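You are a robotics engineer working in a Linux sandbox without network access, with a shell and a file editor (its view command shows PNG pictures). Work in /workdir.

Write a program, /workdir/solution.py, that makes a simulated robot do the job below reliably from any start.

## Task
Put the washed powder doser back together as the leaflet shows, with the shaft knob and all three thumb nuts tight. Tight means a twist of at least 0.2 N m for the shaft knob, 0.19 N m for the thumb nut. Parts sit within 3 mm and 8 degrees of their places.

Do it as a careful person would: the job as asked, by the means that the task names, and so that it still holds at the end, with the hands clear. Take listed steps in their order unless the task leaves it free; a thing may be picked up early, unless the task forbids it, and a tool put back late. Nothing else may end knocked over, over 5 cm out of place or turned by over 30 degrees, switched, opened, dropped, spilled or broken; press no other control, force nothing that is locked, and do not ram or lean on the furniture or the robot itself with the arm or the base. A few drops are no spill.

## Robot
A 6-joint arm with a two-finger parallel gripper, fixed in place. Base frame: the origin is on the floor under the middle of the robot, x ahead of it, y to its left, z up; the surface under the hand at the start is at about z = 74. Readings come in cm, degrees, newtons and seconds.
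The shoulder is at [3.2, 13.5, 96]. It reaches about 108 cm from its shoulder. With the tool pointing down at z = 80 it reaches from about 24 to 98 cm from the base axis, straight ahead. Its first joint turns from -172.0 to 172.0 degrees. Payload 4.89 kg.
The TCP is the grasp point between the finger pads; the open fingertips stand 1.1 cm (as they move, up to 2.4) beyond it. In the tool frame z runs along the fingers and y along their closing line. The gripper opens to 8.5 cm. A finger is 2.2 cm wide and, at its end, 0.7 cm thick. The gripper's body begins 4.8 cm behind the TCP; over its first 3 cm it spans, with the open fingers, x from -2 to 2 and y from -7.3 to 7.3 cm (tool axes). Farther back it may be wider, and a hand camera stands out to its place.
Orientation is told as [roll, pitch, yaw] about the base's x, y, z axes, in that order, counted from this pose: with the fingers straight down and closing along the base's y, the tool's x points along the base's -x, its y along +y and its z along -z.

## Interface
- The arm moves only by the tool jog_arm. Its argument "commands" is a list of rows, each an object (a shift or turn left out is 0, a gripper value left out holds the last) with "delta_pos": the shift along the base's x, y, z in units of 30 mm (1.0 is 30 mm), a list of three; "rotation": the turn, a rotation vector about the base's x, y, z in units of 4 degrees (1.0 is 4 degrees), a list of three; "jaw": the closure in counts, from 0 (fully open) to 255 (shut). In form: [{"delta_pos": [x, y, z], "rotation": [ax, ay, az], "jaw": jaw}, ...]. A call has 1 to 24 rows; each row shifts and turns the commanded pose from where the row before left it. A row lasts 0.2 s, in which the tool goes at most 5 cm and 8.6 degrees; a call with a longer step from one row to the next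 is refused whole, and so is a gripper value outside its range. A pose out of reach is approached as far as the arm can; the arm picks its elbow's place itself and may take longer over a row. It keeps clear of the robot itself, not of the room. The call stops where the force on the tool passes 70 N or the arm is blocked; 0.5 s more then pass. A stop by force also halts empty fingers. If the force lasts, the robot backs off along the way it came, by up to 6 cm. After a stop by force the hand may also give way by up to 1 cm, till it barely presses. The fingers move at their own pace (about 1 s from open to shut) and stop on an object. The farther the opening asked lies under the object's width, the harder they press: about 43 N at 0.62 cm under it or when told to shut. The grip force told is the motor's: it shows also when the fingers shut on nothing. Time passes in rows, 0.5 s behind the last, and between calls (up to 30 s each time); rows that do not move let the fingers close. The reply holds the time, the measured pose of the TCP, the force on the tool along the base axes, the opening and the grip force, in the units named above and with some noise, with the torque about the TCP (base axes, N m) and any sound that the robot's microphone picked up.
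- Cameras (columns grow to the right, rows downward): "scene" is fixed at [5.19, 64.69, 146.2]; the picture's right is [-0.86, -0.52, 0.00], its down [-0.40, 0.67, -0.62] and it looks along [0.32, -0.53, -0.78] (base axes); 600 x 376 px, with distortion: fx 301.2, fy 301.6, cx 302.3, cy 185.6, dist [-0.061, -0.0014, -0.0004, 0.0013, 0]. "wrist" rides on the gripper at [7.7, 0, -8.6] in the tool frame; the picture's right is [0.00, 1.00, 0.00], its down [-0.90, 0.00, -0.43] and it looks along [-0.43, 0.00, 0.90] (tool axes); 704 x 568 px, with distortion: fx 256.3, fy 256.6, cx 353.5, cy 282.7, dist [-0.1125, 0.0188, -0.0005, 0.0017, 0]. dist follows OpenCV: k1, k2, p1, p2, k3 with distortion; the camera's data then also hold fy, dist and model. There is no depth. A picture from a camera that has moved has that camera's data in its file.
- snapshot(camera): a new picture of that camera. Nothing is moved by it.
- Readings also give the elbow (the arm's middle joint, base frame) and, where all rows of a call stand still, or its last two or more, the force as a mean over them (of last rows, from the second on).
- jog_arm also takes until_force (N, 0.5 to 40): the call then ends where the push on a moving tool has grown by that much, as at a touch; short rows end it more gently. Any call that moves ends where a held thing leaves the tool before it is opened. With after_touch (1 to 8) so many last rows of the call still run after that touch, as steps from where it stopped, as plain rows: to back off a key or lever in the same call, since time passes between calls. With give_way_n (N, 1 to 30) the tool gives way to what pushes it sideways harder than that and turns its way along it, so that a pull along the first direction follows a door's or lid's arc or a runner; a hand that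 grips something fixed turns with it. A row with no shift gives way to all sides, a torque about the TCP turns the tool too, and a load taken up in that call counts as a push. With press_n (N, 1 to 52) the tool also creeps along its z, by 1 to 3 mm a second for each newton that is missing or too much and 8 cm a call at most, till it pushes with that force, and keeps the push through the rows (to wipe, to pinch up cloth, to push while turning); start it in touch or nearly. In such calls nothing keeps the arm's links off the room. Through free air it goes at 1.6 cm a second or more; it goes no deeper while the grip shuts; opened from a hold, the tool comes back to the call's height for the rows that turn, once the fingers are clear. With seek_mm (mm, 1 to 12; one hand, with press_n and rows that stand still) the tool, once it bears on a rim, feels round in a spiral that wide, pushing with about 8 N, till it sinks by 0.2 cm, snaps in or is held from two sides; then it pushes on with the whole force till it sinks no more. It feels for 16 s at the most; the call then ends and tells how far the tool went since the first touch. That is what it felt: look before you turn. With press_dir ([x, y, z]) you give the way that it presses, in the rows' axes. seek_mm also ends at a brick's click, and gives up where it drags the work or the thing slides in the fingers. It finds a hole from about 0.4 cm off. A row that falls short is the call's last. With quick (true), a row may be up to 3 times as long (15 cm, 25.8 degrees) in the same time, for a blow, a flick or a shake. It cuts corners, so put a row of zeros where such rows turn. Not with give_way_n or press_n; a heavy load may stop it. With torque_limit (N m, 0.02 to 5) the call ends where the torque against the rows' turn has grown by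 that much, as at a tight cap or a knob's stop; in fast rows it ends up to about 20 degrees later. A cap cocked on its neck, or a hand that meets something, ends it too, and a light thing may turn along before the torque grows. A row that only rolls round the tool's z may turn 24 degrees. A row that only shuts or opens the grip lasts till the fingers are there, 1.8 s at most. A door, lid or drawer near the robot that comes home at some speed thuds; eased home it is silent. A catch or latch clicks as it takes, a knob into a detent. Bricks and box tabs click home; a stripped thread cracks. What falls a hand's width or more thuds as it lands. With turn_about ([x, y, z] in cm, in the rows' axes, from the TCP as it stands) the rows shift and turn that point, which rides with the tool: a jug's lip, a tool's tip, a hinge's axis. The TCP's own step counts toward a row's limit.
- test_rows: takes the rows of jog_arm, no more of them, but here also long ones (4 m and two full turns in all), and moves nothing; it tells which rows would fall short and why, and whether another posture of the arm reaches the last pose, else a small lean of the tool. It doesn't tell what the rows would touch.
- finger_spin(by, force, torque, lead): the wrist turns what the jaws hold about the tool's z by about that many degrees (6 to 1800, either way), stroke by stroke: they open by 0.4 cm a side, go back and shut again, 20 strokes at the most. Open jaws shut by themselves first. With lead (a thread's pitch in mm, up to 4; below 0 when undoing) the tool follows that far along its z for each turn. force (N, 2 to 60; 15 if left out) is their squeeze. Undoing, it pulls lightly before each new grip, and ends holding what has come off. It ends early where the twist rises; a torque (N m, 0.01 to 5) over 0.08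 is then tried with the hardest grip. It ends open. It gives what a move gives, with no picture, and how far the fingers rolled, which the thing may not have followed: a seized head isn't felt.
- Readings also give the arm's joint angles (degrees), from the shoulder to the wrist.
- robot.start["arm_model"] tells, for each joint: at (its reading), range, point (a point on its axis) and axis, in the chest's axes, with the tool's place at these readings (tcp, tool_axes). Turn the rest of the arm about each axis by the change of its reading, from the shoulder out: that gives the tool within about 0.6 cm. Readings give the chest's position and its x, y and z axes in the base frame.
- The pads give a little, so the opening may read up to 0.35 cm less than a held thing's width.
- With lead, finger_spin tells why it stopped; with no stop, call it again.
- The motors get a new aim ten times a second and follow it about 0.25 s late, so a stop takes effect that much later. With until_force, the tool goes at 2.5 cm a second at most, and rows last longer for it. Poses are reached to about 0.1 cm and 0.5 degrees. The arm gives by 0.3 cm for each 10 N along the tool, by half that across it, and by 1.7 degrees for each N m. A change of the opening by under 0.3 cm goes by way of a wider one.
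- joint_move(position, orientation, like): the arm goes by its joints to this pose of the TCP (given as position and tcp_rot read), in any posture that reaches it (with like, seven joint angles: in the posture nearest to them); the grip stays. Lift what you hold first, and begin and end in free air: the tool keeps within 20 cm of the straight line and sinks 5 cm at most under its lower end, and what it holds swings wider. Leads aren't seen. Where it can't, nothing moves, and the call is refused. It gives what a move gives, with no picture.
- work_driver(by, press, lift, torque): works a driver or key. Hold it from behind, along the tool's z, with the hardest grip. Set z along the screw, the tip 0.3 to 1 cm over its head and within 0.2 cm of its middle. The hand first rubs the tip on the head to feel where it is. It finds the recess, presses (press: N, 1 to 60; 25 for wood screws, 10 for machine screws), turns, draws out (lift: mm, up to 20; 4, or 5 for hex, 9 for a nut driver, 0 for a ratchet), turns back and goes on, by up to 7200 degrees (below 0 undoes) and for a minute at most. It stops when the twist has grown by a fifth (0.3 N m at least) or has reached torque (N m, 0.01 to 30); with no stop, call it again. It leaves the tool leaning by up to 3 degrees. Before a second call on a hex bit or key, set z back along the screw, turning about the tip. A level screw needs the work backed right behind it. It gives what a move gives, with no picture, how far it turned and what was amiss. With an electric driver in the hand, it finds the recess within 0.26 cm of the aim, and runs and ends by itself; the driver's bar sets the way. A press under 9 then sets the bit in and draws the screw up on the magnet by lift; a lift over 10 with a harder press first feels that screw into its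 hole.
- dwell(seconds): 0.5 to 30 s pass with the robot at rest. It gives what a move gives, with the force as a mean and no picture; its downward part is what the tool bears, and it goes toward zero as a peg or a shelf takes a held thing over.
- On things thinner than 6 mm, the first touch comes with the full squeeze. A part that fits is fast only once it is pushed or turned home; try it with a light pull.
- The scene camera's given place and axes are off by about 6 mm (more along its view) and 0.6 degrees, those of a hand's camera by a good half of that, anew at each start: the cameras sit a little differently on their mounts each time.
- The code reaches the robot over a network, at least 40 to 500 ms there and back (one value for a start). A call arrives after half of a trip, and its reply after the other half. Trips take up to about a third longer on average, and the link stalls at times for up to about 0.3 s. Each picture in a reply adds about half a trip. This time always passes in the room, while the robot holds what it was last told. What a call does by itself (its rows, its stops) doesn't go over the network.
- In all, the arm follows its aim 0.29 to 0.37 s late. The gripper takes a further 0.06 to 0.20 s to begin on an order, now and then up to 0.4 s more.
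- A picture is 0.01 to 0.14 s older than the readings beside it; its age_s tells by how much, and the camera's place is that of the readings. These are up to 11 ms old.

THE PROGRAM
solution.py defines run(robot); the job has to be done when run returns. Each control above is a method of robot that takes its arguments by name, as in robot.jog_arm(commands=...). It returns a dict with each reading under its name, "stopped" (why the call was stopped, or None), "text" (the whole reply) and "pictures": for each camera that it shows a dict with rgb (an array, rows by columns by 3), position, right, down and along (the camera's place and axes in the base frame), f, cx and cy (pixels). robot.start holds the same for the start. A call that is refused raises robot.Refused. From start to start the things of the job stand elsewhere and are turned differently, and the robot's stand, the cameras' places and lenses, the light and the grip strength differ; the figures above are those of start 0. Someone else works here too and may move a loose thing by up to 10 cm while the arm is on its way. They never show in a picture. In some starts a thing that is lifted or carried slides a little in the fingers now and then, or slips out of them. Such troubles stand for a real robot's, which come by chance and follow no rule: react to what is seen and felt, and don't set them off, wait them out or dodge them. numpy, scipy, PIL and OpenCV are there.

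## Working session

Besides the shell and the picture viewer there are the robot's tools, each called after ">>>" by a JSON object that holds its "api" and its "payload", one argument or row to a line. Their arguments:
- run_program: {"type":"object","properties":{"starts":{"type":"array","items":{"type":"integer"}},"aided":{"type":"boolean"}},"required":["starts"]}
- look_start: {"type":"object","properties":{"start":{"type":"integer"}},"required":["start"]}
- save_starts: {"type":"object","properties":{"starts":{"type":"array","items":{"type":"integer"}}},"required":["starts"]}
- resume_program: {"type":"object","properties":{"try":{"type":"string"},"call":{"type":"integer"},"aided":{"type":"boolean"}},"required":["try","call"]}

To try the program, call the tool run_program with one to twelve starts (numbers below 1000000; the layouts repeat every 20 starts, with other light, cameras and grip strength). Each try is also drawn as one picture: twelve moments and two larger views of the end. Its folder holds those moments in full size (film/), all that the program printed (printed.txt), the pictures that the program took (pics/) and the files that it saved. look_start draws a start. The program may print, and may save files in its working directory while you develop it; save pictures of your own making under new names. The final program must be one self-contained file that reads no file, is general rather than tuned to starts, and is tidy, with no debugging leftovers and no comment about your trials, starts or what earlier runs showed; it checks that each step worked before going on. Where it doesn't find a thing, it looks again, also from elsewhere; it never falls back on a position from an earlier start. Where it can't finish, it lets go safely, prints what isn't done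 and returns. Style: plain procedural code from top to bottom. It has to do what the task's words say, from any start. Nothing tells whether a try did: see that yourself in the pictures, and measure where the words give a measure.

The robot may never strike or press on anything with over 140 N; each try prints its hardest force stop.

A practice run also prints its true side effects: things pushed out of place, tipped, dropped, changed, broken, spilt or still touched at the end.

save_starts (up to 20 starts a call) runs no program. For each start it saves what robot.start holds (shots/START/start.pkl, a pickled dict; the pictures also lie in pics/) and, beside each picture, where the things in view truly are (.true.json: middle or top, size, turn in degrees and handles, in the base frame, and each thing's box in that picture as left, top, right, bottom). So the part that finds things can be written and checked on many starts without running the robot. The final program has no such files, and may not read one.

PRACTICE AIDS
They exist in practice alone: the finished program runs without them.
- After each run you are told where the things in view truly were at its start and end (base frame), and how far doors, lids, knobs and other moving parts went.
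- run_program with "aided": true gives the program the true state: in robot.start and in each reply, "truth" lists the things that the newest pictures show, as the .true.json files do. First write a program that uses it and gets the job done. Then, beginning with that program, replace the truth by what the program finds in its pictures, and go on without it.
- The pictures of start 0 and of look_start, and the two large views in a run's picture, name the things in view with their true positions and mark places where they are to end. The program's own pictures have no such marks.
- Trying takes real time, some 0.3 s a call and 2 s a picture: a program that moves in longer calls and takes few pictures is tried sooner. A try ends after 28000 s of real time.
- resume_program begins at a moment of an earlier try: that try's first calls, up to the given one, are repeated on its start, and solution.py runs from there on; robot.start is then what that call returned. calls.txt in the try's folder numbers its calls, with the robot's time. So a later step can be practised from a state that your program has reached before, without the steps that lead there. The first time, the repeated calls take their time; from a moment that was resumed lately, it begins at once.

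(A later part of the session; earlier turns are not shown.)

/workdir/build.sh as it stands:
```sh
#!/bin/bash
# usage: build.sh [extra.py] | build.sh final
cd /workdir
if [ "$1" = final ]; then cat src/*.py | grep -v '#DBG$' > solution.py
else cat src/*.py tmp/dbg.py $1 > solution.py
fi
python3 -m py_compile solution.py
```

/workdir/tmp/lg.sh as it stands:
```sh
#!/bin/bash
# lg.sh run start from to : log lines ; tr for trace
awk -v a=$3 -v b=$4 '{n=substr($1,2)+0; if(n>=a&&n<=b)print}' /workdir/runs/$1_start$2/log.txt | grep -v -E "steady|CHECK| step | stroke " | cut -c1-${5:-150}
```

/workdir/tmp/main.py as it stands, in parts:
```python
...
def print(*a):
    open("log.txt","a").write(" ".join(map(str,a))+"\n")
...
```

```bash
cd /workdir; for s in 112 113 114 115 116 117 118 119; do echo "$s: ff $(grep -E '\] shut ' runs/028_start$s/log.txt | head -1 | awk '{print $6}') $(grep screwed runs/028_start$s/log.txt | awk '{printf "%s %s/%s; ", $5,$6,$7}') $(grep -o -E 'heard: [a-z]*' runs/028_start$s/trace.txt | tr '\n' ' ')"; done; grep -E "HITCH|EXC" runs/028_*/log.txt | cut -c1-200; for d in runs/027_* runs/028_*; do echo "$d $(grep -E '\] (lowered|pushed|pecked|seek|seated) ' $d/log.txt | tail -6 | sed -e 's/\[[0-9]* t[0-9]* p[0-9]*\]//' | awk '{gsub(/\[ */,"["); print}' | awk '{ if($1=="seated") printf "S %s %s %s %s; ", $2,$3,$4,$NF; else printf "%s %s %s; ", substr($1,1,3),$2,$5}')"; done | cut -c1-200
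```

```text
112: ff 32.7 knob 0.39/2166; nut 0.435/2198; nut 0.295/2175; nut 0.375/2169;  
113: ff 23.5 knob 0.335/2177; nut 0.36/2193; nut 0.27/2173; nut 0.27/2174;  
114: ff 29.7 knob 0.335/2171; nut 0.385/2250; nut 0.29/2168; nut 0.3/2176;  
115: ff 27.4 knob 0.31/2171; nut 0.36/2192; nut 0.34/2173; nut 0.305/2171;  
116: ff 19.5 knob 0.335/2170; nut 0.27/2235; nut 0.245/2183; nut 0.265/2174;  
117: ff 43.0 knob 0.345/2170; nut 0.46/2209; nut 0.295/2173; nut 0.305/2177;  heard: thud heard: thud 
118: ff 20.9 knob 0.345/2183; nut 0.29/2224; nut 0.24/2176; nut 0.237/2183;  heard: thud 
119: ff 39.9 knob 0.345/2166; nut 0.48/2170; nut 0.29/2170; nut 0.326/2173;  
runs/028_start115/log.txt:[96 t166 p32] HITCH sleeve it slipped out of the fingers [ 64.6 -20.7  83.2] 0.0
runs/028_start117/log.txt:[53 t106 p21] HITCH ring it isn't where it was [79.  13.7 79.8] 4.05
runs/028_start117/log.txt:[137 t270 p46] HITCH sleeve the move ended early (stopped in row 16: the held thing left the tool; the commanded pose is now the measured one) [ 70.  -20.6  94.7] 0.0
runs/028_start117/log.txt:[169 t342 p58] HITCH sleeve the move ended early (stopped in row 15: the held thing left the tool; the commanded pose is now the measured one) [ 78.5 -17.2  92.6] 0.01
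runs/028_start118/log.txt:[380 t672 p77] HITCH bridge the move ended early (stopped in row 11: the held thing left the tool; the commanded pose is now the measured one) [ 45.8 -60.1  91.5] 0.01
runs/028_start118/log.txt:[735 t1200 p105] HITCH hopper the move ended early (stopped in row 7: the held thing left the tool; the commanded pose is now the measured one) [ 40.8 -90.7 101.3] 0.0
runs/028_start119/log.txt:[333 t650 p82] HITCH nut it isn't where it was [45.6 -3.  80.5] 3.33
runs/027_start100 low True -0.06]; S [-0. 0.04 0.01] 0.86; low True 0.; S [0.01 0.07 0.01] 1.0; low True -0.04]; S [-0.03 0.07 -0.01] 1.0; 
runs/027_start101 low True 0.02]; S [0.01 0. 0.01] 0.84; low True 0.1; S [-0.01 -0.04 0.02] 1.0; low True -0.; S [-0. -0.1 -0.02] 1.0; 
runs/027_start102 low True 0.07]; S [0.07 -0.01 0.04] 0.74; low True 0.03]; S [0.07 0.02 0.06] 1.0; low True -0.; S [0.02 -0.05 -0.02] 1.0; 
runs/027_start103 low True 0.02]; S [0. -0.03 0.01] 0.78; low True 0.06]; S [0.06 -0.02 0.06] 1.0; low True 0.01]; S [0.07 -0.04 -0.03] 1.0; 
runs/027_start104 low True 0.14]; S [0.04 -0.02 0.04] 0.76; low True 0.04]; S [-0.12 0.07 -0.01] 1.0; low True -0.02]; S [-0.04 0.05 0. 1.0; 
runs/027_start105 low True 0.04]; S [0.02 -0.04 0.04] 0.71; low True 0.05]; S [-0.09 -0.03 0.11] 1.0; low True -0.02]; S [0.02 0.03 -0. 1.0; 
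runs/027_start106 low True 0.11]; S [0.01 -0.02 0.05] 0.81; low True 0.07]; S [0.03 -0.08 0.06] 1.0; low True 0.01]; S [0.04 -0.12 -0. 1.0; 
runs/027_start107 low True 0.15]; S [0.04 0.04 0.01] 0.79; low True 0.06]; S [0.09 0.01 0.02] 1.0; low True 0.05]; S [0.12 0.03 -0.01] 1.0; 
runs/027_start108 low True 0.; S [0.04 0.04 -0. 0.88; low True 0.06]; S [-0.1 0.05 0.01] 1.0; low True 0.; S [0.01 0.04 -0.04] 1.0; 
runs/027_start109 low True 0.1; S [-0.02 -0.03 -0. 0.72; low True 0.03]; S [-0. 0.04 -0.01] 0.91; low True -0.02]; S [-0.02 -0.04 -0.02] 1.0; 
runs/027_start110 low True 0.11]; S [0.02 -0.04 0.01] 0.77; low True -0.; S [-0.03 -0.04 0.04] 0.91; low True -0.02]; S [0.04 -0.04 -0.01] 0.98; 
runs/027_start111 low True -0.; S [-0.04 0.11 0.02] 0.85; low True 0.07]; S [0.06 -0.01 0.06] 0.96; low True -0.01]; S [-0.04 0.14 -0.02] 0.98; 
runs/028_start112 low True -0.; S [0.05 -0. -0.01] 0.82; low True 0.01]; S [0. -0.09 0.06] 1.0; low True -0.03]; S [-0.04 -0.03 -0.02] 1.0; 
runs/028_start113 low True 0.11]; S [-0.03 0.01 0.04] 0.77; low True 0.07]; S [0.11 0. 0.06] 1.0; low True -0.; S [0.04 -0.02 -0. 1.0; 
runs/028_start114 low True -0.01]; S [0.04 0.02 -0.01] 0.82; low True 0.03]; S [-0.02 0.02 0.02] 1.0; low True -0.01]; S [-0.04 -0.06 -0.01] 1.0; 
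runs/028_start115 pus True 0.21]; S [0.01 0.01 0.04] 0.79; low True 0.07]; S [-0.06 0.02 0. 0.96; low True 0.03]; S [-0.07 0.03 0. 1.0; 
runs/028_start116 low True 0.09]; S [0.05 0.06 0.04] 0.81; low True 0.07]; S [0.04 0.06 0.02] 1.0; low True 0.01]; S [0.07 0.02 -0.03] 1.0; 
runs/028_start117 low True 0.15]; S [-0.03 -0.07 0.03] 0.81; low True 0.07]; S [0. -0.03 0.06] 1.0; low True 0.02]; S [-0.02 -0.07 0.03] 1.0; 
runs/028_start118 low True 0.02]; S [-0.01 -0.01 0.06] 0.96; low True 0.08]; S [-0.02 -0.07 0.04] 0.96; low True 0.03]; S [0.02 -0.05 -0. 1.0; 
runs/028_start119 low True 0.12]; S [0.02 -0.01 0.01] 0.65; low True 0.06]; S [0.07 -0. 0.07] 1.0; low True -0.01]; S [-0.04 -0.01 0.02] 1.0; 
```

View /workdir/runs/028_start118/film.png

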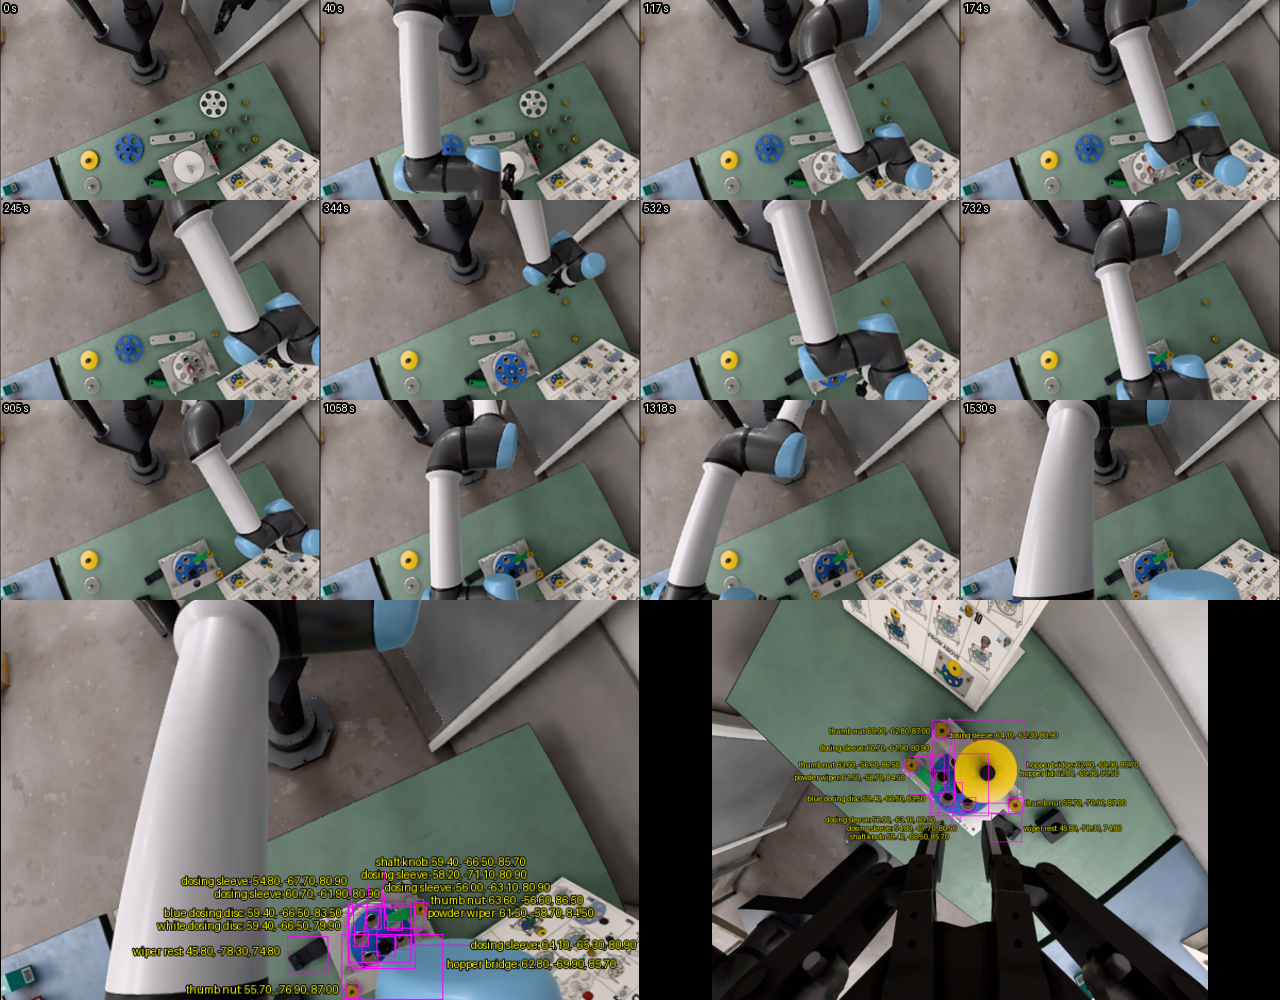

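```bash
cd /workdir; cp -r src old/src_8; ./build.sh final; cp solution.py old/final_a.py; cat > tmp/lint.py <<'E'
import ast,re,collections
s=open('/workdir/solution.py').read(); t=ast.parse(s)
for f in ast.walk(t):
    if isinstance(f,ast.FunctionDef):
        st={n.id for n in ast.walk(f) if isinstance(n,ast.Name) and isinstance(n.ctx,ast.Store)}|{a.arg for a in f.args.args}
        ld={n.id for n in ast.walk(f) if isinstance(n,ast.Name) and isinstance(n.ctx,ast.Load)}
        if st-ld-{'_'}: print('unused local',f.name,st-ld-{'_'})
st={n.attr for n in ast.walk(t) if isinstance(n,ast.Attribute) and isinstance(n.ctx,ast.Store)}
ld={n.attr for n in ast.walk(t) if isinstance(n,ast.Attribute) and isinstance(n.ctx,ast.Load)}
print('attrs never read',st-ld)
top=[n.name for n in t.body if isinstance(n,(ast.FunctionDef,ast.ClassDef))]+[x.id for n in t.body if isinstance(n,ast.Assign) for g in n.targets for x in ast.walk(g) if isinstance(x,ast.Name)]
used=collections.Counter(n.id for n in ast.walk(t) if isinstance(n,ast.Name) and isinstance(n.ctx,ast.Load))
print('unused top',[n for n in top if not used[n]])
import builtins
alls={n.id for n in ast.walk(t) if isinstance(n,ast.Name) and isinstance(n.ctx,ast.Store)}|{a.arg for a in ast.walk(t) if isinstance(a,ast.arg)}|{f.name for f in ast.walk(t) if isinstance(f,(ast.FunctionDef,ast.ClassDef))}|set(dir(builtins))|{'np','cv2','product','SimpleNamespace','ConvexHull','cKDTree','Rotation'}
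print('undefined',set(used)-alls)
fn={n.name for n in t.body if isinstance(n,ast.FunctionDef)}
for f in t.body:
    if isinstance(f,ast.FunctionDef):
        st={n.id for n in ast.walk(f) if isinstance(n,ast.Name) and isinstance(n.ctx,ast.Store)}|{a.arg for a in f.args.args}
        called={n.func.id for n in ast.walk(f) if isinstance(n,ast.Call) and isinstance(n.func,ast.Name)}
        if st&fn&called: print('shadow+call',f.name,st&fn&called)
print('long',[i+1 for i,l in enumerate(s.splitlines()) if len(l)>120], len(s.splitlines()))
print(re.findall(r'.*(?:DBG|log\(|open\(|pickle|truth).*',s))
E
python3 tmp/lint.py; ./build.sh
```

```text
attrs never read {'joints'}
unused top ['run']
undefined {'hitch', 'fault'}
long [] 2068
['    pale, table, light = pale_colour(colour), table_colour(colour), np.log(colour.sum(-1) + 30)', '    light = np.log(colour[..., 0] + colour[..., 2] + 30)']
```

>>> {"api": "run_program", "payload": {
  "starts": [1202,1218,1208,1217,1204,1213,1205,1212,1200,1214,1209,1216]
}}

```text
start 1202: the program ran to its end; ended at 1405 s after 684 calls; force stops 0; side effects: none; picture: runs/029_start1202/film.png
truly, at the start (base frame, cm): white dosing disc middle [75.4, -0.8, 75.3], turned -142.0 degrees; blue dosing disc middle [42.9, -33.1, 75.1], turned -139.0 degrees; dosing sleeve middle [100.6, -13.9, 76.3], turned 123.0 degrees; dosing sleeve middle [93.8, -19.7, 76.3], turned 164.0 degrees; dosing sleeve middle [91.7, 8.7, 76.3], turned 71.0 degrees; dosing sleeve middle [86.1, 15.9, 76.3], turned 92.0 degrees; dosing sleeve middle [90.8, -12.9, 76.3], turned -132.0 degrees; dosing sleeve middle [84.9, 6.5, 76.3], turned 15.0 degrees; spacer ring middle [93.2, 20.8, 74.6], turned 87.0 degrees; powder wiper middle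 [51.5, -23.3, 75.1], turned 163.0 degrees; hopper bridge middle [64.1, -24.2, 74.5], turned -143.0 degrees; steel hopper middle [66.1, -57.3, 79.6], turned -114.0 degrees; lump screen middle [40.1, -65.2, 75.5], turned -129.0 degrees; hopper lid middle [31.0, -45.7, 75.5], turned -40.0 degrees; shaft knob middle [105.6, -1.3, 75.1], turned -47.0 degrees; thumb nut middle [81.5, -19.4, 74.8], turned 65.0 degrees
truly, at the end (base frame, cm): 
white disc: it slipped out of the fingers
sleeve: the move ended early (stopped in row 8: the held thing left the tool; the commanded pose is now the measured one)
sleeve: the move ended early (stopped in row 12: the held thing left the tool; the commanded pose is now the measured one)
The doser is assembled.

start 1218: the program ran to its end; ended at 1048 s after 545 calls; force stops 0; side effects: none; picture: runs/029_start1218/film.png
truly, at the start (base frame, cm): white dosing disc middle [62.0, -32.8, 75.3], turned -130.0 degrees; blue dosing disc middle [28.7, -70.1, 75.1], turned -136.0 degrees; dosing sleeve middle [37.4, -51.5, 76.3], turned 77.0 degrees; dosing sleeve middle [74.6, -42.9, 76.3], turned 137.0 degrees; dosing sleeve middle [70.4, -52.3, 76.3], turned 167.0 degrees; dosing sleeve middle [83.2, -49.2, 76.3], turned -142.0 degrees; dosing sleeve middle [80.0, -34.6, 76.3], turned 109.0 degrees; dosing sleeve middle [63.1, -50.3, 76.3], turned -20.0 degrees; spacer ring middle [72.0, -59.0, 74.6], turned 139.0 degrees; powder wiper middle [48.5, -79.6, 75.6], turned 12.0 degrees; hopper bridge middle [47.7, -57.0, 74.5], turned 27.0 degrees; steel hopper middle [46.0, -92.2, 80.2], turned -141.0 degrees; lump screen middle [17.8, -94.6, 75.5], turned -55.0 degrees; hopper lid middle [11.6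, -83.1, 75.5], turned -158.0 degrees; shaft knob middle [67.7, -20.5, 75.1], turned 89.0 degrees; thumb nut middle [77.7, -26.2, 74.8], turned -103.0 degrees
truly, at the end (base frame, cm): white dosing disc middle [59.4, -66.5, 79.9], turned -135.0 degrees; blue dosing disc middle [59.4, -66.5, 83.5], turned -135.0 degrees; dosing sleeve middle [60.6, -61.9, 80.9], turned 91.0 degrees; dosing sleeve middle [55.9, -63.1, 80.9], turned 151.0 degrees; dosing sleeve middle [64.0, -65.2, 80.9], turned 76.0 degrees; dosing sleeve middle [54.7, -67.7, 80.9], turned 142.0 degrees; dosing sleeve middle [58.1, -71.2, 80.9], turned 78.0 degrees; powder wiper middle [61.4, -58.7, 84.5], turned -137.0 degrees; hopper bridge middle [62.7, -69.9, 85.7], turned -135.0 degrees; hopper lid middle [62.9, -69.9, 95.5], turned 112.0 degrees; shaft knob middle [59.4, -66.5, 85.7], turned 119.0 degrees; thumb nut middle [69.8, -62.8, 87.0], turned 10.0 degrees; thumb nut middle [63.6, -56.6, 86.5], turned -138.0 degrees; thumb nut middle [55.7, -76.9, 87.0], turned -84.0 degrees; wiper rest middle [45.8, -78.3, 74.8], turned -126.0 degrees
The doser is assembled.

start 1208: the program ran to its end; ended at 2000 s after 888 calls; force stops 0; side effects: none; picture: runs/029_start1208/film.png
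truly, at the start (base frame, cm): white dosing disc middle [49.6, -7.0, 75.3], turned 142.0 degrees; blue dosing disc middle [22.5, -34.3, 75.1], turned -139.0 degrees; dosing sleeve middle [61.0, -19.1, 76.3], turned 108.0 degrees; dosing sleeve middle [67.9, -29.6, 76.3], turned 104.0 degrees; dosing sleeve middle [67.3, 0.1, 76.3], turned 111.0 degrees; dosing sleeve middle [74.3, -2.6, 76.3], turned -126.0 degrees; dosing sleeve middle [63.7, 7.9, 76.3], turned 25.0 degrees; dosing sleeve middle [66.5, -14.6, 76.3], turned -163.0 degrees; spacer ring middle [75.3, -19.8, 74.6], turned -6.0 degrees; powder wiper middle [33.6, -45.0, 75.4], turned -62.0 degrees; hopper bridge middle [35.0, -24.0, 74.5], turned -20.0 degrees; steel hopper middle [46.8, -61.9, 79.6], turned -50.0 degrees; lump screen middle [5.6, -56.3, 75.5], turned 49.0 degrees; hopper lid middle [9.0, -43.2, 75.5], turned -56.0 degrees; shaft knob middle [67.8, 18.8, 75.1], turned 172.0 degrees; thumb nut middle [68.8, 10.7, 74.8], turned -142.0 degrees
truly, at the end (base frame, cm): white dosing disc middle [48.8, -34.6, 79.9], turned 104.0 degrees; blue dosing disc middle [48.8, -34.6, 83.5], turned -135.0 degrees; dosing sleeve middle [53.5, -33.4, 80.9], turned 16.0 degrees; dosing sleeve middle [45.5, -31.2, 80.9], turned 110.0 degrees; dosing sleeve middle [44.2, -35.8, 80.9], turned 135.0 degrees; dosing sleeve middle [47.5, -39.3, 80.9], turned -34.0 degrees; dosing sleeve middle [50.1, -30.0, 80.9], turned 151.0 degrees; powder wiper middle [50.7, -26.8, 84.5], turned -139.0 degrees; hopper bridge middle [52.2, -38.0, 85.7], turned -135.0 degrees; steel hopper middle [52.2, -38.0, 89.0], turned -38.0 degrees; hopper lid middle [52.2, -38.0, 95.5], turned 5.0 degrees; shaft knob middle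 [48.8, -34.6, 85.7], turned -125.0 degrees; thumb nut middle [45.1, -45.1, 87.0], turned -77.0 degrees; thumb nut middle [53.0, -24.7, 86.5], turned 41.0 degrees; thumb nut middle [59.3, -31.0, 87.0], turned 25.0 degrees; wiper rest middle [32.0, -42.0, 74.8], turned -129.0 degrees
white disc: it isn't where it was
wiper: the fingers didn't close on it
wiper: the move ended early (stopped in row 1: the held thing left the tool; the commanded pose is now the measured one)
The doser is assembled.

start 1217: the program ran to its end; ended at 1067 s after 507 calls; force stops 0; side effects: none; picture: runs/029_start1217/film.png
truly, at the start (base frame, cm): white dosing disc middle [67.7, 2.7, 75.3], turned -133.0 degrees; blue dosing disc middle [31.8, -30.4, 75.1], turned 27.0 degrees; dosing sleeve middle [86.1, -13.0, 76.3], turned -17.0 degrees; dosing sleeve middle [39.6, -19.8, 76.3], turned 46.0 degrees; dosing sleeve middle [96.4, 5.3, 76.3], turned -132.0 degrees; dosing sleeve middle [79.6, -21.3, 76.3], turned 119.0 degrees; dosing sleeve middle [89.4, 1.9, 76.3], turned -66.0 degrees; dosing sleeve middle [96.8, -9.8, 76.3], turned -90.0 degrees; spacer ring middle [78.9, 13.5, 74.6], turned -7.0 degrees; powder wiper middle [56.8, -45.2, 75.1], turned -171.0 degrees; hopper bridge middle [53.6, -16.8, 74.5], turned -140.0 degrees; steel hopper middle [43.1, -56.0, 80.2], turned -130.0 degrees; lump screen middle [28.1, -61.4, 75.5], turned 8.0 degrees; hopper lid middle [17.6, -42.4, 75.5], turned -45.0 degrees; shaft knob middle [80.2, 6.3, 75.1], turned 20.0 degrees; thumb nut middle [55.3, 5.9, 74.8], turned 99.0 degrees
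truly, at the end (base frame, cm): white dosing disc middle [62.9, -27.6, 79.9], turned -136.0 degrees; blue dosing disc middle [62.9, -27.6, 83.5], turned 45.0 degrees; dosing sleeve middle [64.1, -22.9, 80.9], turned -62.0 degrees; dosing sleeve middle [67.6, -26.3, 80.9], turned 119.0 degrees; dosing sleeve middle [61.6, -32.2, 80.9], turned 168.0 degrees; dosing sleeve middle [58.3, -28.8, 80.9], turned -21.0 degrees; dosing sleeve middle [59.5, -24.1, 80.9], turned -105.0 degrees; powder wiper middle [65.0, -19.8, 84.5], turned -135.0 degrees; hopper bridge middle [66.4, -30.9, 85.7], turned 45.0 degrees; steel hopper middle [66.3, -30.9, 89.0], turned -99.0 degrees; hopper lid middle [66.3, -30.9, 95.5], turned 0.0 degrees; shaft knob middle [62.9, -27.6, 85.7], turned 132.0 degrees; thumb nut middle [73.4, -23.9, 87.0], turned -137.0 degrees; thumb nut middle [59.3, -38.0, 87.0], turned 141.0 degrees; thumb nut middle [67.2, -17.7, 86.5], turned 161.0 degrees; leaflet middle [98.2, -29.0, 87.3], turned -136.0 degrees
The doser is assembled.

start 1204: the program ran to its end; ended at 1350 s after 573 calls; force stops 5, the hardest at 76 N; side effects: none; picture: runs/029_start1204/film.png
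truly, at the start (base frame, cm): white dosing disc middle [35.7, 39.1, 75.3], turned -68.0 degrees; blue dosing disc middle [35.4, -3.7, 75.1], turned 8.0 degrees; dosing sleeve middle [65.3, 53.2, 76.3], turned -155.0 degrees; dosing sleeve middle [65.0, 36.8, 76.3], turned -173.0 degrees; dosing sleeve middle [44.9, 54.3, 76.3], turned 68.0 degrees; dosing sleeve middle [64.7, 23.2, 76.3], turned 32.0 degrees; dosing sleeve middle [63.0, 46.8, 76.3], turned -168.0 degrees; dosing sleeve middle [54.1, 62.5, 76.3], turned -157.0 degrees; spacer ring middle [50.5, 42.4, 74.6], turned -14.0 degrees; powder wiper middle [31.6, -19.5, 75.1], turned -75.0 degrees; hopper bridge middle [36.1, 14.6, 74.5], turned 0.0 degrees; steel hopper middle [78.1, 1.0, 79.6], turned -81.0 degrees; lump screen middle [61.6, -35.7, 75.5], turned 0.0 degrees; hopper lid middle [33.6, -33.0, 75.5], turned -42.0 degrees; shaft knob middle [47.6, 60.1, 75.1], turned 170.0 degrees; thumb nut middle [34.2, 24.6, 74.8], turned -159.0 degrees
truly, at the end (base frame, cm): white dosing disc middle [54.0, 15.0, 79.9], turned -90.0 degrees; blue dosing disc middle [54.0, 15.0, 83.5], turned 30.0 degrees; dosing sleeve middle [49.2, 15.1, 80.9], turned -156.0 degrees; dosing sleeve middle [56.3, 19.2, 80.9], turned 48.0 degrees; dosing sleeve middle [51.6, 10.9, 80.9], turned -53.0 degrees; dosing sleeve middle [51.6, 19.2, 80.9], turned 149.0 degrees; dosing sleeve middle [56.3, 10.9, 80.9], turned 144.0 degrees; powder wiper middle [50.0, 22.0, 84.5], turned -91.0 degrees; hopper bridge middle [58.8, 15.1, 85.7], turned 90.0 degrees; steel hopper middle [58.8, 15.0, 89.0], turned -66.0 degrees; hopper lid middle [58.7, 15.0, 95.5], turned 33.0 degrees; shaft knob middle [54.0, 15.0, 85.7],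 turned -67.0 degrees; thumb nut middle [58.8, 5.0, 87.0], turned -50.0 degrees; thumb nut middle [50.0, 25.0, 86.5], turned 26.0 degrees; thumb nut middle [58.8, 25.0, 87.0], turned 104.0 degrees; leaflet middle [80.3, 34.0, 87.3], turned -92.0 degrees
ring: the move ended early (stopped in row 4: the force on the tool passed its limit at 76 N (the readings are from after the stop); the commanded pose is now the measured one)
A picture is taken short of its place: the move ended early (stopped in row 3: the force on the tool passed its limit at 70 N (the readings are from after the stop); the commanded pose is now the measured one)
A picture is taken short of its place: the move ended early (stopped in row 3: the force on the tool passed its limit at 70 N (the readings are from after the stop); the commanded pose is now the measured one)
A picture is taken short of its place: the move ended early (stopped in row 3: the force on the tool passed its limit at 70 N (the readings are from after the stop); the commanded pose is now the measured one)
sleeve: the move ended early (stopped in row 3: the force on the tool passed its limit at 70 N (the readings are from after the stop); the commanded pose is now the measured one)
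A picture is taken short of its place: the move ended early (stopped in row 4: the held thing left the tool; the commanded pose is now the measured one)
sleeve: it slipped out of the fingers
The doser is assembled.

start 1213: the program ran to its end; ended at 1035 s after 524 calls; force stops 0; side effects: none; picture: runs/029_start1213/film.png
truly, at the start (base frame, cm): white dosing disc middle [60.5, 4.6, 75.3], turned -134.0 degrees; blue dosing disc middle [29.3, -27.1, 75.1], turned 136.0 degrees; dosing sleeve middle [82.3, -11.4, 76.3], turned -48.0 degrees; dosing sleeve middle [71.8, -15.2, 76.3], turned -48.0 degrees; dosing sleeve middle [82.3, 13.5, 76.3], turned 0.0 degrees; dosing sleeve middle [83.1, 0.5, 76.3], turned 82.0 degrees; dosing sleeve middle [69.1, -4.0, 76.3], turned -113.0 degrees; dosing sleeve middle [66.5, 15.2, 76.3], turned -67.0 degrees; spacer ring middle [87.4, 20.5, 74.6], turned -160.0 degrees; powder wiper middle [43.2, -32.8, 75.7], turned 41.0 degrees; hopper bridge middle [43.3, -10.4, 74.5], turned -111.0 degrees; steel hopper middle [38.8, -56.2, 80.2], turned -124.0 degrees; lump screen middle [48.6, -47.6, 75.5], turned 43.0 degrees; hopper lid middle [20.3, -48.2, 75.5], turned 137.0 degrees; shaft knob middle [89.6, -5.6, 75.1], turned 41.0 degrees; thumb nut middle [78.0, 16.4, 74.8], turned -132.0 degrees
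truly, at the end (base frame, cm): white dosing disc middle [59.4, -24.0, 79.9], turned -137.0 degrees; blue dosing disc middle [59.4, -24.0, 83.5], turned 164.0 degrees; dosing sleeve middle [60.8, -19.5, 80.9], turned -92.0 degrees; dosing sleeve middle [58.1, -28.6, 80.9], turned -61.0 degrees; dosing sleeve middle [56.1, -20.6, 80.9], turned 81.0 degrees; dosing sleeve middle [64.1, -22.9, 80.9], turned -68.0 degrees; dosing sleeve middle [54.8, -25.2, 80.9], turned -38.0 degrees; powder wiper middle [61.5, -16.3, 84.5], turned -134.0 degrees; hopper bridge middle [62.9, -27.4, 85.7], turned 45.0 degrees; steel hopper middle [62.8, -27.4, 89.0], turned -92.0 degrees; hopper lid middle [62.8, -27.3, 95.5], turned -178.0 degrees; shaft knob middle [59.4, -24.1, 85.7], turned -67.0 degrees; thumb nut middle [69.9, -20.4, 87.0], turned -21.0 degrees; thumb nut middle [55.7, -34.5, 87.0], turned -49.0 degrees; thumb nut middle [63.6, -14.2, 86.5], turned -137.0 degrees; wiper rest middle [40.3, -36.4, 74.8], turned -125.0 degrees
The doser is assembled.

start 1205: the program ran to its end; ended at 1203 s after 567 calls; force stops 0; side effects: none; picture: runs/029_start1205/film.png
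truly, at the start (base frame, cm): white dosing disc middle [71.9, 4.9, 75.3], turned -122.0 degrees; blue dosing disc middle [35.2, -26.5, 75.1], turned -136.0 degrees; dosing sleeve middle [87.3, -13.8, 76.3], turned -12.0 degrees; dosing sleeve middle [56.8, -0.8, 76.3], turned 166.0 degrees; dosing sleeve middle [93.1, -9.4, 76.3], turned 145.0 degrees; dosing sleeve middle [42.4, -10.5, 76.3], turned -41.0 degrees; dosing sleeve middle [80.7, -10.0, 76.3], turned -148.0 degrees; dosing sleeve middle [82.0, -19.1, 76.3], turned 162.0 degrees; spacer ring middle [91.7, 28.7, 74.6], turned -10.0 degrees; powder wiper middle [55.0, -56.8, 75.1], turned 109.0 degrees; hopper bridge middle [57.3, -12.2, 74.5], turned -139.0 degrees; steel hopper middle [60.0, -39.1, 79.6], turned 61.0 degrees; lump screen middle [31.8, -44.9, 75.5], turned -150.0 degrees; hopper lid middle [19.9, -35.4, 75.5], turned -95.0 degrees; shaft knob middle [89.8, 20.6, 75.1], turned -11.0 degrees; thumb nut middle [50.1, -10.7, 74.8], turned 159.0 degrees
truly, at the end (base frame, cm): white dosing disc middle [66.5, -24.0, 79.9], turned -135.0 degrees; blue dosing disc middle [66.5, -24.1, 83.5], turned -75.0 degrees; dosing sleeve middle [67.8, -19.5, 80.9], turned -58.0 degrees; dosing sleeve middle [63.2, -20.7, 80.9], turned 151.0 degrees; dosing sleeve middle [65.3, -28.6, 80.9], turned 101.0 degrees; dosing sleeve middle [61.9, -25.3, 80.9], turned 32.0 degrees; dosing sleeve middle [71.2, -22.8, 80.9], turned -104.0 degrees; powder wiper middle [68.6, -16.3, 84.5], turned -134.0 degrees; hopper bridge middle [69.9, -27.4, 85.7], turned 45.0 degrees; steel hopper middle [70.0, -27.4, 89.0], turned 63.0 degrees; hopper lid middle [69.9, -27.3, 95.5], turned -35.0 degrees; shaft knob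 middle [66.5, -24.0, 85.7], turned 69.0 degrees; thumb nut middle [70.7, -14.1, 86.5], turned -75.0 degrees; thumb nut middle [62.8, -34.5, 87.0], turned 81.0 degrees; thumb nut middle [76.9, -20.4, 87.0], turned -70.0 degrees; leaflet middle [100.3, -23.6, 87.3], turned -132.0 degrees
The doser is assembled.

start 1212: the program ran to its end; ended at 1332 s after 536 calls; force stops 0; side effects: none; picture: runs/029_start1212/film.png
truly, at the start (base frame, cm): white dosing disc middle [50.7, 52.9, 75.3], turned -93.0 degrees; blue dosing disc middle [48.4, 3.7, 75.1], turned -86.0 degrees; dosing sleeve middle [66.9, 46.3, 76.3], turned 26.0 degrees; dosing sleeve middle [67.2, 67.9, 76.3], turned -120.0 degrees; dosing sleeve middle [73.6, 79.9, 76.3], turned 40.0 degrees; dosing sleeve middle [57.5, 29.7, 76.3], turned -107.0 degrees; dosing sleeve middle [64.0, 60.4, 76.3], turned 15.0 degrees; dosing sleeve middle [54.7, 64.7, 76.3], turned 79.0 degrees; spacer ring middle [72.4, 50.3, 74.6], turned 97.0 degrees; powder wiper middle [75.9, 10.9, 75.1], turned -4.0 degrees; hopper bridge middle [48.6, 29.1, 74.5], turned -92.0 degrees; steel hopper middle [72.3, -5.4, 80.2], turned -107.0 degrees; lump screen middle [47.9, -10.8, 75.5], turned -75.0 degrees; hopper lid middle [54.9, -25.0, 75.5], turned -91.0 degrees; shaft knob middle [53.1, 75.8, 75.1], turned 22.0 degrees; thumb nut middle [65.3, 54.7, 74.8], turned -106.0 degrees
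truly, at the end (base frame, cm): white dosing disc middle [69.0, 30.0, 79.9], turned -151.0 degrees; blue dosing disc middle [69.0, 30.0, 83.5], turned -30.0 degrees; dosing sleeve middle [71.4, 34.2, 80.9], turned 71.0 degrees; dosing sleeve middle [66.6, 25.9, 80.9], turned -91.0 degrees; dosing sleeve middle [71.3, 25.8, 80.9], turned 25.0 degrees; dosing sleeve middle [66.6, 34.1, 80.9], turned -45.0 degrees; dosing sleeve middle [64.2, 30.1, 80.9], turned 64.0 degrees; powder wiper middle [64.8, 37.0, 84.5], turned -93.0 degrees; hopper bridge middle [73.8, 30.1, 85.7], turned 90.0 degrees; steel hopper middle [73.8, 30.0, 89.0], turned -76.0 degrees; hopper lid middle [73.8, 30.0, 95.5], turned -31.0 degrees; shaft knob middle [69.0, 30.0, 85.7], turned 128.0 degrees; thumb nut middle [73.8, 40.0, 87.0], turned 12.0 degrees; thumb nut middle [73.8, 20.0, 87.0], turned 151.0 degrees; thumb nut middle [65.0, 40.0, 86.5], turned -93.0 degrees; wiper rest middle [63.0, 9.0, 74.8], turned -90.0 degrees
ring: it isn't where it was
The doser is assembled.

start 1200: the program ran to its end; ended at 1072 s after 548 calls; force stops 0; side effects: none; picture: runs/029_start1200/film.png
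truly, at the start (base frame, cm): white dosing disc middle [39.5, 47.3, 75.3], turned -94.0 degrees; blue dosing disc middle [36.7, 1.8, 75.1], turned 87.0 degrees; dosing sleeve middle [27.4, 56.7, 76.3], turned 74.0 degrees; dosing sleeve middle [42.5, 60.5, 76.3], turned 53.0 degrees; dosing sleeve middle [61.1, 54.0, 76.3], turned -167.0 degrees; dosing sleeve middle [53.8, 53.6, 76.3], turned -54.0 degrees; dosing sleeve middle [56.2, 41.1, 76.3], turned 133.0 degrees; dosing sleeve middle [60.7, 60.0, 76.3], turned -114.0 degrees; spacer ring middle [50.6, 73.4, 74.6], turned 169.0 degrees; powder wiper middle [51.7, 7.2, 75.6], turned 11.0 degrees; hopper bridge middle [39.6, 26.0, 74.5], turned -98.0 degrees; steel hopper middle [64.3, 10.4, 79.6], turned -153.0 degrees; lump screen middle [43.9, -18.2, 75.5], turned -1.0 degrees; hopper lid middle [30.4, -14.2, 75.5], turned 2.0 degrees; shaft knob middle [33.6, 72.8, 75.1], turned 75.0 degrees; thumb nut middle [48.3, 59.3, 74.8], turned 4.0 degrees
truly, at the end (base frame, cm): white dosing disc middle [54.0, 25.0, 79.9], turned -148.0 degrees; blue dosing disc middle [54.0, 25.0, 83.5], turned 151.0 degrees; dosing sleeve middle [56.5, 20.9, 80.9], turned 3.0 degrees; dosing sleeve middle [51.7, 20.8, 80.9], turned 101.0 degrees; dosing sleeve middle [51.5, 29.1, 80.9], turned 118.0 degrees; dosing sleeve middle [56.3, 29.2, 80.9], turned -24.0 degrees; dosing sleeve middle [49.2, 24.9, 80.9], turned -148.0 degrees; powder wiper middle [50.0, 32.0, 84.5], turned -91.0 degrees; hopper bridge middle [58.8, 25.0, 85.7], turned 90.0 degrees; steel hopper middle [58.9, 25.0, 89.0], turned -137.0 degrees; hopper lid middle [58.8, 25.0, 95.5], turned 77.0 degrees; shaft knob middle [54.0, 25.0, 85.7], turned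 176.0 degrees; thumb nut middle [58.8, 35.0, 87.0], turned 120.0 degrees; thumb nut middle [50.0, 35.0, 86.5], turned -94.0 degrees; thumb nut middle [58.8, 15.0, 87.0], turned -43.0 degrees; leaflet middle [76.9, 46.8, 87.3], turned -95.0 degrees
The doser is assembled.

start 1214: the program ran to its end; ended at 1296 s after 684 calls; force stops 0; side effects: none; picture: runs/029_start1214/film.png
truly, at the start (base frame, cm): white dosing disc middle [51.4, -24.7, 75.3], turned -42.0 degrees; blue dosing disc middle [34.7, -35.5, 75.1], turned -166.0 degrees; dosing sleeve middle [67.4, -18.7, 76.3], turned -159.0 degrees; dosing sleeve middle [72.7, -8.8, 76.3], turned 122.0 degrees; dosing sleeve middle [59.2, -11.5, 76.3], turned -19.0 degrees; dosing sleeve middle [85.0, 3.5, 76.3], turned -108.0 degrees; dosing sleeve middle [73.0, -29.0, 76.3], turned -41.0 degrees; dosing sleeve middle [54.7, -6.2, 76.3], turned -76.0 degrees; spacer ring middle [75.6, 11.2, 74.6], turned -70.0 degrees; powder wiper middle [25.3, -73.2, 75.1], turned 130.0 degrees; hopper bridge middle [61.6, -59.6, 74.5], turned 167.0 degrees; steel hopper middle [36.8, -63.7, 80.2], turned -126.0 degrees; lump screen middle [14.3, -61.7, 75.5], turned 153.0 degrees; hopper lid middle [23.0, -50.1, 75.5], turned -25.0 degrees; shaft knob middle [66.5, -4.2, 75.1], turned -44.0 degrees; thumb nut middle [78.9, -4.4, 74.8], turned -31.0 degrees
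truly, at the end (base frame, cm): white dosing disc middle [59.4, -38.2, 79.9], turned -74.0 degrees; blue dosing disc middle [59.4, -38.2, 83.5], turned -135.0 degrees; dosing sleeve middle [64.0, -36.9, 80.9], turned -45.0 degrees; dosing sleeve middle [56.0, -34.9, 80.9], turned 106.0 degrees; dosing sleeve middle [60.6, -33.6, 80.9], turned -46.0 degrees; dosing sleeve middle [58.2, -42.9, 80.9], turned -166.0 degrees; dosing sleeve middle [54.8, -39.5, 80.9], turned -166.0 degrees; powder wiper middle [61.5, -30.5, 84.5], turned -135.0 degrees; hopper bridge middle [62.8, -41.6, 85.7], turned 45.0 degrees; steel hopper middle [62.8, -41.6, 89.0], turned -95.0 degrees; hopper lid middle [62.7, -41.6, 95.5], turned 19.0 degrees; shaft knob middle [59.4, -38.2, 85.7], turned 56.0 degrees; thumb nut middle [63.6, -28.3, 86.5], turned 101.0 degrees; thumb nut middle [55.7, -48.7, 87.0], turned 12.0 degrees; thumb nut middle [69.9, -34.5, 87.0], turned -58.0 degrees; leaflet middle [92.4, -35.9, 87.3], turned -140.0 degrees
sleeve: the move ended early (stopped in row 10: the held thing left the tool; the commanded pose is now the measured one)
nut: the move ended early (stopped in row 9: the held thing left the tool; the commanded pose is now the measured one)
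nut: the move ended early (stopped in row 12: the held thing left the tool; the commanded pose is now the measured one)
The doser is assembled.

start 1209: the program ran to its end; ended at 1078 s after 513 calls; force stops 0; side effects: none; picture: runs/029_start1209/film.png
truly, at the start (base frame, cm): white dosing disc middle [50.9, -4.9, 75.3], turned -135.0 degrees; blue dosing disc middle [23.4, -30.3, 75.1], turned 77.0 degrees; dosing sleeve middle [28.5, -16.3, 76.3], turned -35.0 degrees; dosing sleeve middle [61.0, -26.2, 76.3], turned 111.0 degrees; dosing sleeve middle [58.8, -16.2, 76.3], turned 49.0 degrees; dosing sleeve middle [78.9, -9.9, 76.3], turned 138.0 degrees; dosing sleeve middle [49.6, -19.6, 76.3], turned -147.0 degrees; dosing sleeve middle [66.6, -15.9, 76.3], turned -69.0 degrees; spacer ring middle [76.1, 7.5, 74.6], turned -37.0 degrees; powder wiper middle [30.5, -46.6, 75.7], turned -100.0 degrees; hopper bridge middle [39.1, -18.9, 74.5], turned -45.0 degrees; steel hopper middle [38.2, -54.7, 79.6], turned 147.0 degrees; lump screen middle [13.9, -66.0, 75.5], turned -39.0 degrees; hopper lid middle [13.3, -45.2, 75.5], turned -127.0 degrees; shaft knob middle [60.6, 3.4, 75.1], turned 82.0 degrees; thumb nut middle [69.2, -20.8, 74.8], turned -27.0 degrees
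truly, at the end (base frame, cm): white dosing disc middle [48.8, -34.6, 79.9], turned -135.0 degrees; blue dosing disc middle [48.8, -34.6, 83.5], turned 105.0 degrees; dosing sleeve middle [44.2, -35.9, 80.9], turned -95.0 degrees; dosing sleeve middle [50.1, -30.0, 80.9], turned 4.0 degrees; dosing sleeve middle [47.6, -39.3, 80.9], turned 93.0 degrees; dosing sleeve middle [53.5, -33.3, 80.9], turned 153.0 degrees; dosing sleeve middle [45.5, -31.2, 80.9], turned -69.0 degrees; powder wiper middle [50.9, -26.9, 84.5], turned -135.0 degrees; hopper bridge middle [52.2, -38.0, 85.7], turned -135.0 degrees; steel hopper middle [52.2, -38.0, 89.0], turned 162.0 degrees; hopper lid middle [52.3, -38.0, 95.5], turned -66.0 degrees; shaft knob middle [48.8, -34.6, 85.7], turned 174.0 degrees; thumb nut middle [59.3, -31.0, 87.0], turned 99.0 degrees; thumb nut middle [45.1, -45.1, 87.0], turned -143.0 degrees; thumb nut middle [53.0, -24.7, 86.5], turned 103.0 degrees; wiper rest middle [29.8, -45.8, 74.8], turned -150.0 degrees
The doser is assembled.

start 1216: the program ran to its end; ended at 1147 s after 547 calls; force stops 0; side effects: none; picture: runs/029_start1216/film.png
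truly, at the start (base frame, cm): white dosing disc middle [63.3, 3.1, 75.3], turned -21.0 degrees; blue dosing disc middle [34.4, -30.7, 75.1], turned -146.0 degrees; dosing sleeve middle [43.6, -6.7, 76.3], turned 46.0 degrees; dosing sleeve middle [84.0, 8.1, 76.3], turned 31.0 degrees; dosing sleeve middle [75.0, 20.5, 76.3], turned -172.0 degrees; dosing sleeve middle [71.7, -12.0, 76.3], turned 27.0 degrees; dosing sleeve middle [86.9, -7.1, 76.3], turned 156.0 degrees; dosing sleeve middle [80.4, 0.2, 76.3], turned -179.0 degrees; spacer ring middle [88.5, 4.2, 74.6], turned 46.0 degrees; powder wiper middle [39.1, -14.2, 75.1], turned 13.0 degrees; hopper bridge middle [49.5, -15.2, 74.5], turned -136.0 degrees; steel hopper middle [59.6, -50.3, 79.6], turned -94.0 degrees; lump screen middle [27.8, -62.5, 75.5], turned -8.0 degrees; hopper lid middle [15.8, -39.2, 75.5], turned -134.0 degrees; shaft knob middle [77.2, 10.1, 75.1], turned 12.0 degrees; thumb nut middle [77.9, -11.2, 74.8], turned 50.0 degrees
truly, at the end (base frame, cm): white dosing disc middle [63.0, -27.6, 79.9], turned -74.0 degrees; blue dosing disc middle [62.9, -27.5, 83.5], turned -135.0 degrees; dosing sleeve middle [67.6, -26.3, 80.9], turned 65.0 degrees; dosing sleeve middle [58.4, -28.9, 80.9], turned 61.0 degrees; dosing sleeve middle [61.7, -32.2, 80.9], turned 129.0 degrees; dosing sleeve middle [64.2, -22.9, 80.9], turned 95.0 degrees; dosing sleeve middle [59.5, -24.2, 80.9], turned 166.0 degrees; powder wiper middle [65.0, -19.8, 84.5], turned -136.0 degrees; hopper bridge middle [66.4, -31.0, 85.7], turned 45.0 degrees; steel hopper middle [66.4, -30.9, 89.0], turned -80.0 degrees; hopper lid middle [66.3, -31.0, 95.5], turned -89.0 degrees; shaft knob middle [62.9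, -27.6, 85.7], turned 66.0 degrees; thumb nut middle [67.2, -17.7, 86.5], turned 163.0 degrees; thumb nut middle [59.3, -38.0, 87.0], turned 87.0 degrees; thumb nut middle [73.4, -23.9, 87.0], turned -97.0 degrees; leaflet middle [96.5, -28.1, 87.3], turned -138.0 degrees
sleeve: the move ended early (stopped in row 14: the held thing left the tool; the commanded pose is now the measured one)
knob: it slipped out of the fingers
The doser is assembled.
```

```bash
cd /workdir; bash tmp/lg.sh 029 1204 28 125 170 | grep -v -E " (down|grip|stack) " | head -60; grep -n "passed its limit" runs/029_start1204/trace.txt | cut -d: -f1 | tr '\n' ' '
```

```text
[29 t59 p14] base [53.95 14.99 74.  ] -0.01 [ 0.307  0.136 -0.019 -0.577 -0.015 -0.077] 0.87
[29 t59 p14] missed {}
[29 t59 p14] prospect bridge 1.21 -inf
[29 t59 p14] plan white disc 1.24
[32 t76 p15] remeasure white disc [ 0.02 -0.02  0.  ] [ 0.   0.  -0.1] 0.95
[34 t79 p16] remeasure white disc [0.01 0.01 0.  ] [ 0.  0. -0.] 0.95
[38 t87 p16] shut 3.21 37.7 [ 0.03  0.03 -0.05] [-0.4 -0.6 -1. ]
[39 t87 p17] remeasure white disc [0.01 0.01 0.  ] [0.  0.  0.1] 0.95
[42 t96 p18] in hand [ 0.01 -0.   -0.02  0.   -0.15  0.31] 0.53 w 3.21
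[42 t96 p18] put white disc 0 0.5 [53.97 14.96 82.11]
[45 t107 p18] lowered True [0.03 0.03 0.03] [1.3 3.2 0.4] [0.07, -0.08, -0.06]
[48 t112 p19] seated [-0.01 -0.02 -0.02] [0.   0.   0.03] 0.82
[48 t112 p19] plan ring 0.95
[51 t123 p20] remeasure ring [ 0.02 -0.02  0.  ] [0. 0. 0.] 0.95
[53 t126 p21] remeasure ring [-0.  0.  0.] [ 0.  0. -0.] 0.92
[57 t134 p21] shut 3.11 37.5 [ 0.02 -0.02  0.16] [0.  0.8 0.8]
[58 t134 p22] remeasure ring [ 0.02 -0.03  0.  ] [ 0.  0. -0.] 0.86
[61 t143 p23] in hand [-0.    0.   -0.01  0.   -0.02  0.  ] 0.67 w 3.11
[61 t143 p23] put ring 0 0.33 [53.93 14.95 83.87]
[63 t149 p23] lowered True [-0.01  0.08  2.66] [0.8 2.9 0.1] [-0.01, -0.03, 0.02]
[65 t152 p23] HITCH ring the move ended early (stopped in row 4: the force on the tool passed its limit at 76 N (the readings are from after the stop); the commanded pose
[67 t154 p24] seated [ 0.01  0.04 -0.14] [0. 0. 0.] 0.67
[76 t167 p27] missed {}
[76 t167 p27] plan sleeve 1.15
[77 t173 p27] HITCH sleeve the move ended early (stopped in row 3: the force on the tool passed its limit at 70 N (the readings are from after the stop); the commanded po
[85 t186 p30] missed {}
[85 t186 p30] plan sleeve 1.01
[88 t196 p31] remeasure sleeve [0.03 0.   0.  ] [ 0.  0. -0.] 0.98
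[90 t198 p32] remeasure sleeve [ 0.01 -0.01  0.  ] [ 0.  0. -0.] 1.0
[94 t206 p32] shut 3.13 37.6 [-0.    0.06  0.05] [0.8 0.5 1.4]
[95 t206 p33] remeasure sleeve [-0.01 -0.01  0.  ] [0. 0. 0.] 0.68
[99 t217 p34] in hand [-0.01  0.01  0.08 -0.   -0.1  -0.04] 0.49 w 3.13
[99 t217 p34] put sleeve 0 0.5 [58.2  14.99 84.36]
[101 t223 p34] lowered True [ 0.09  0.02 -0.08] [0.5 0.3 0.3] [-0.07, -0.04, 0.02]
[104 t228 p35] seated [ 0.01 -0.03 -0.  ] [0. 0. 0.] 0.76
[104 t228 p35] plan sleeve 1.21
[107 t235 p36] remeasure sleeve [ 0.02 -0.02  0.  ] [0. 0. 0.] 1.0
[109 t238 p37] remeasure sleeve [-0.01  0.01  0.  ] [0. 0. 0.] 0.94
[113 t246 p37] shut 3.15 37.9 [ 0.03  0.02 -0.05] [ 0.5  0.5 -0.1]
[114 t246 p38] remeasure sleeve [ 0.   -0.02  0.  ] [ 0.  0. -0.] 0.64
[115 t249 p38] HITCH sleeve it slipped out of the fingers [65.  36.7 82.9] 0.0
[122 t266 p41] recognise sleeve [64.9 36.8 76.3] -> [64.9 36.8 76.2] tilt 0 0.89
65 68 71 74 77 
```

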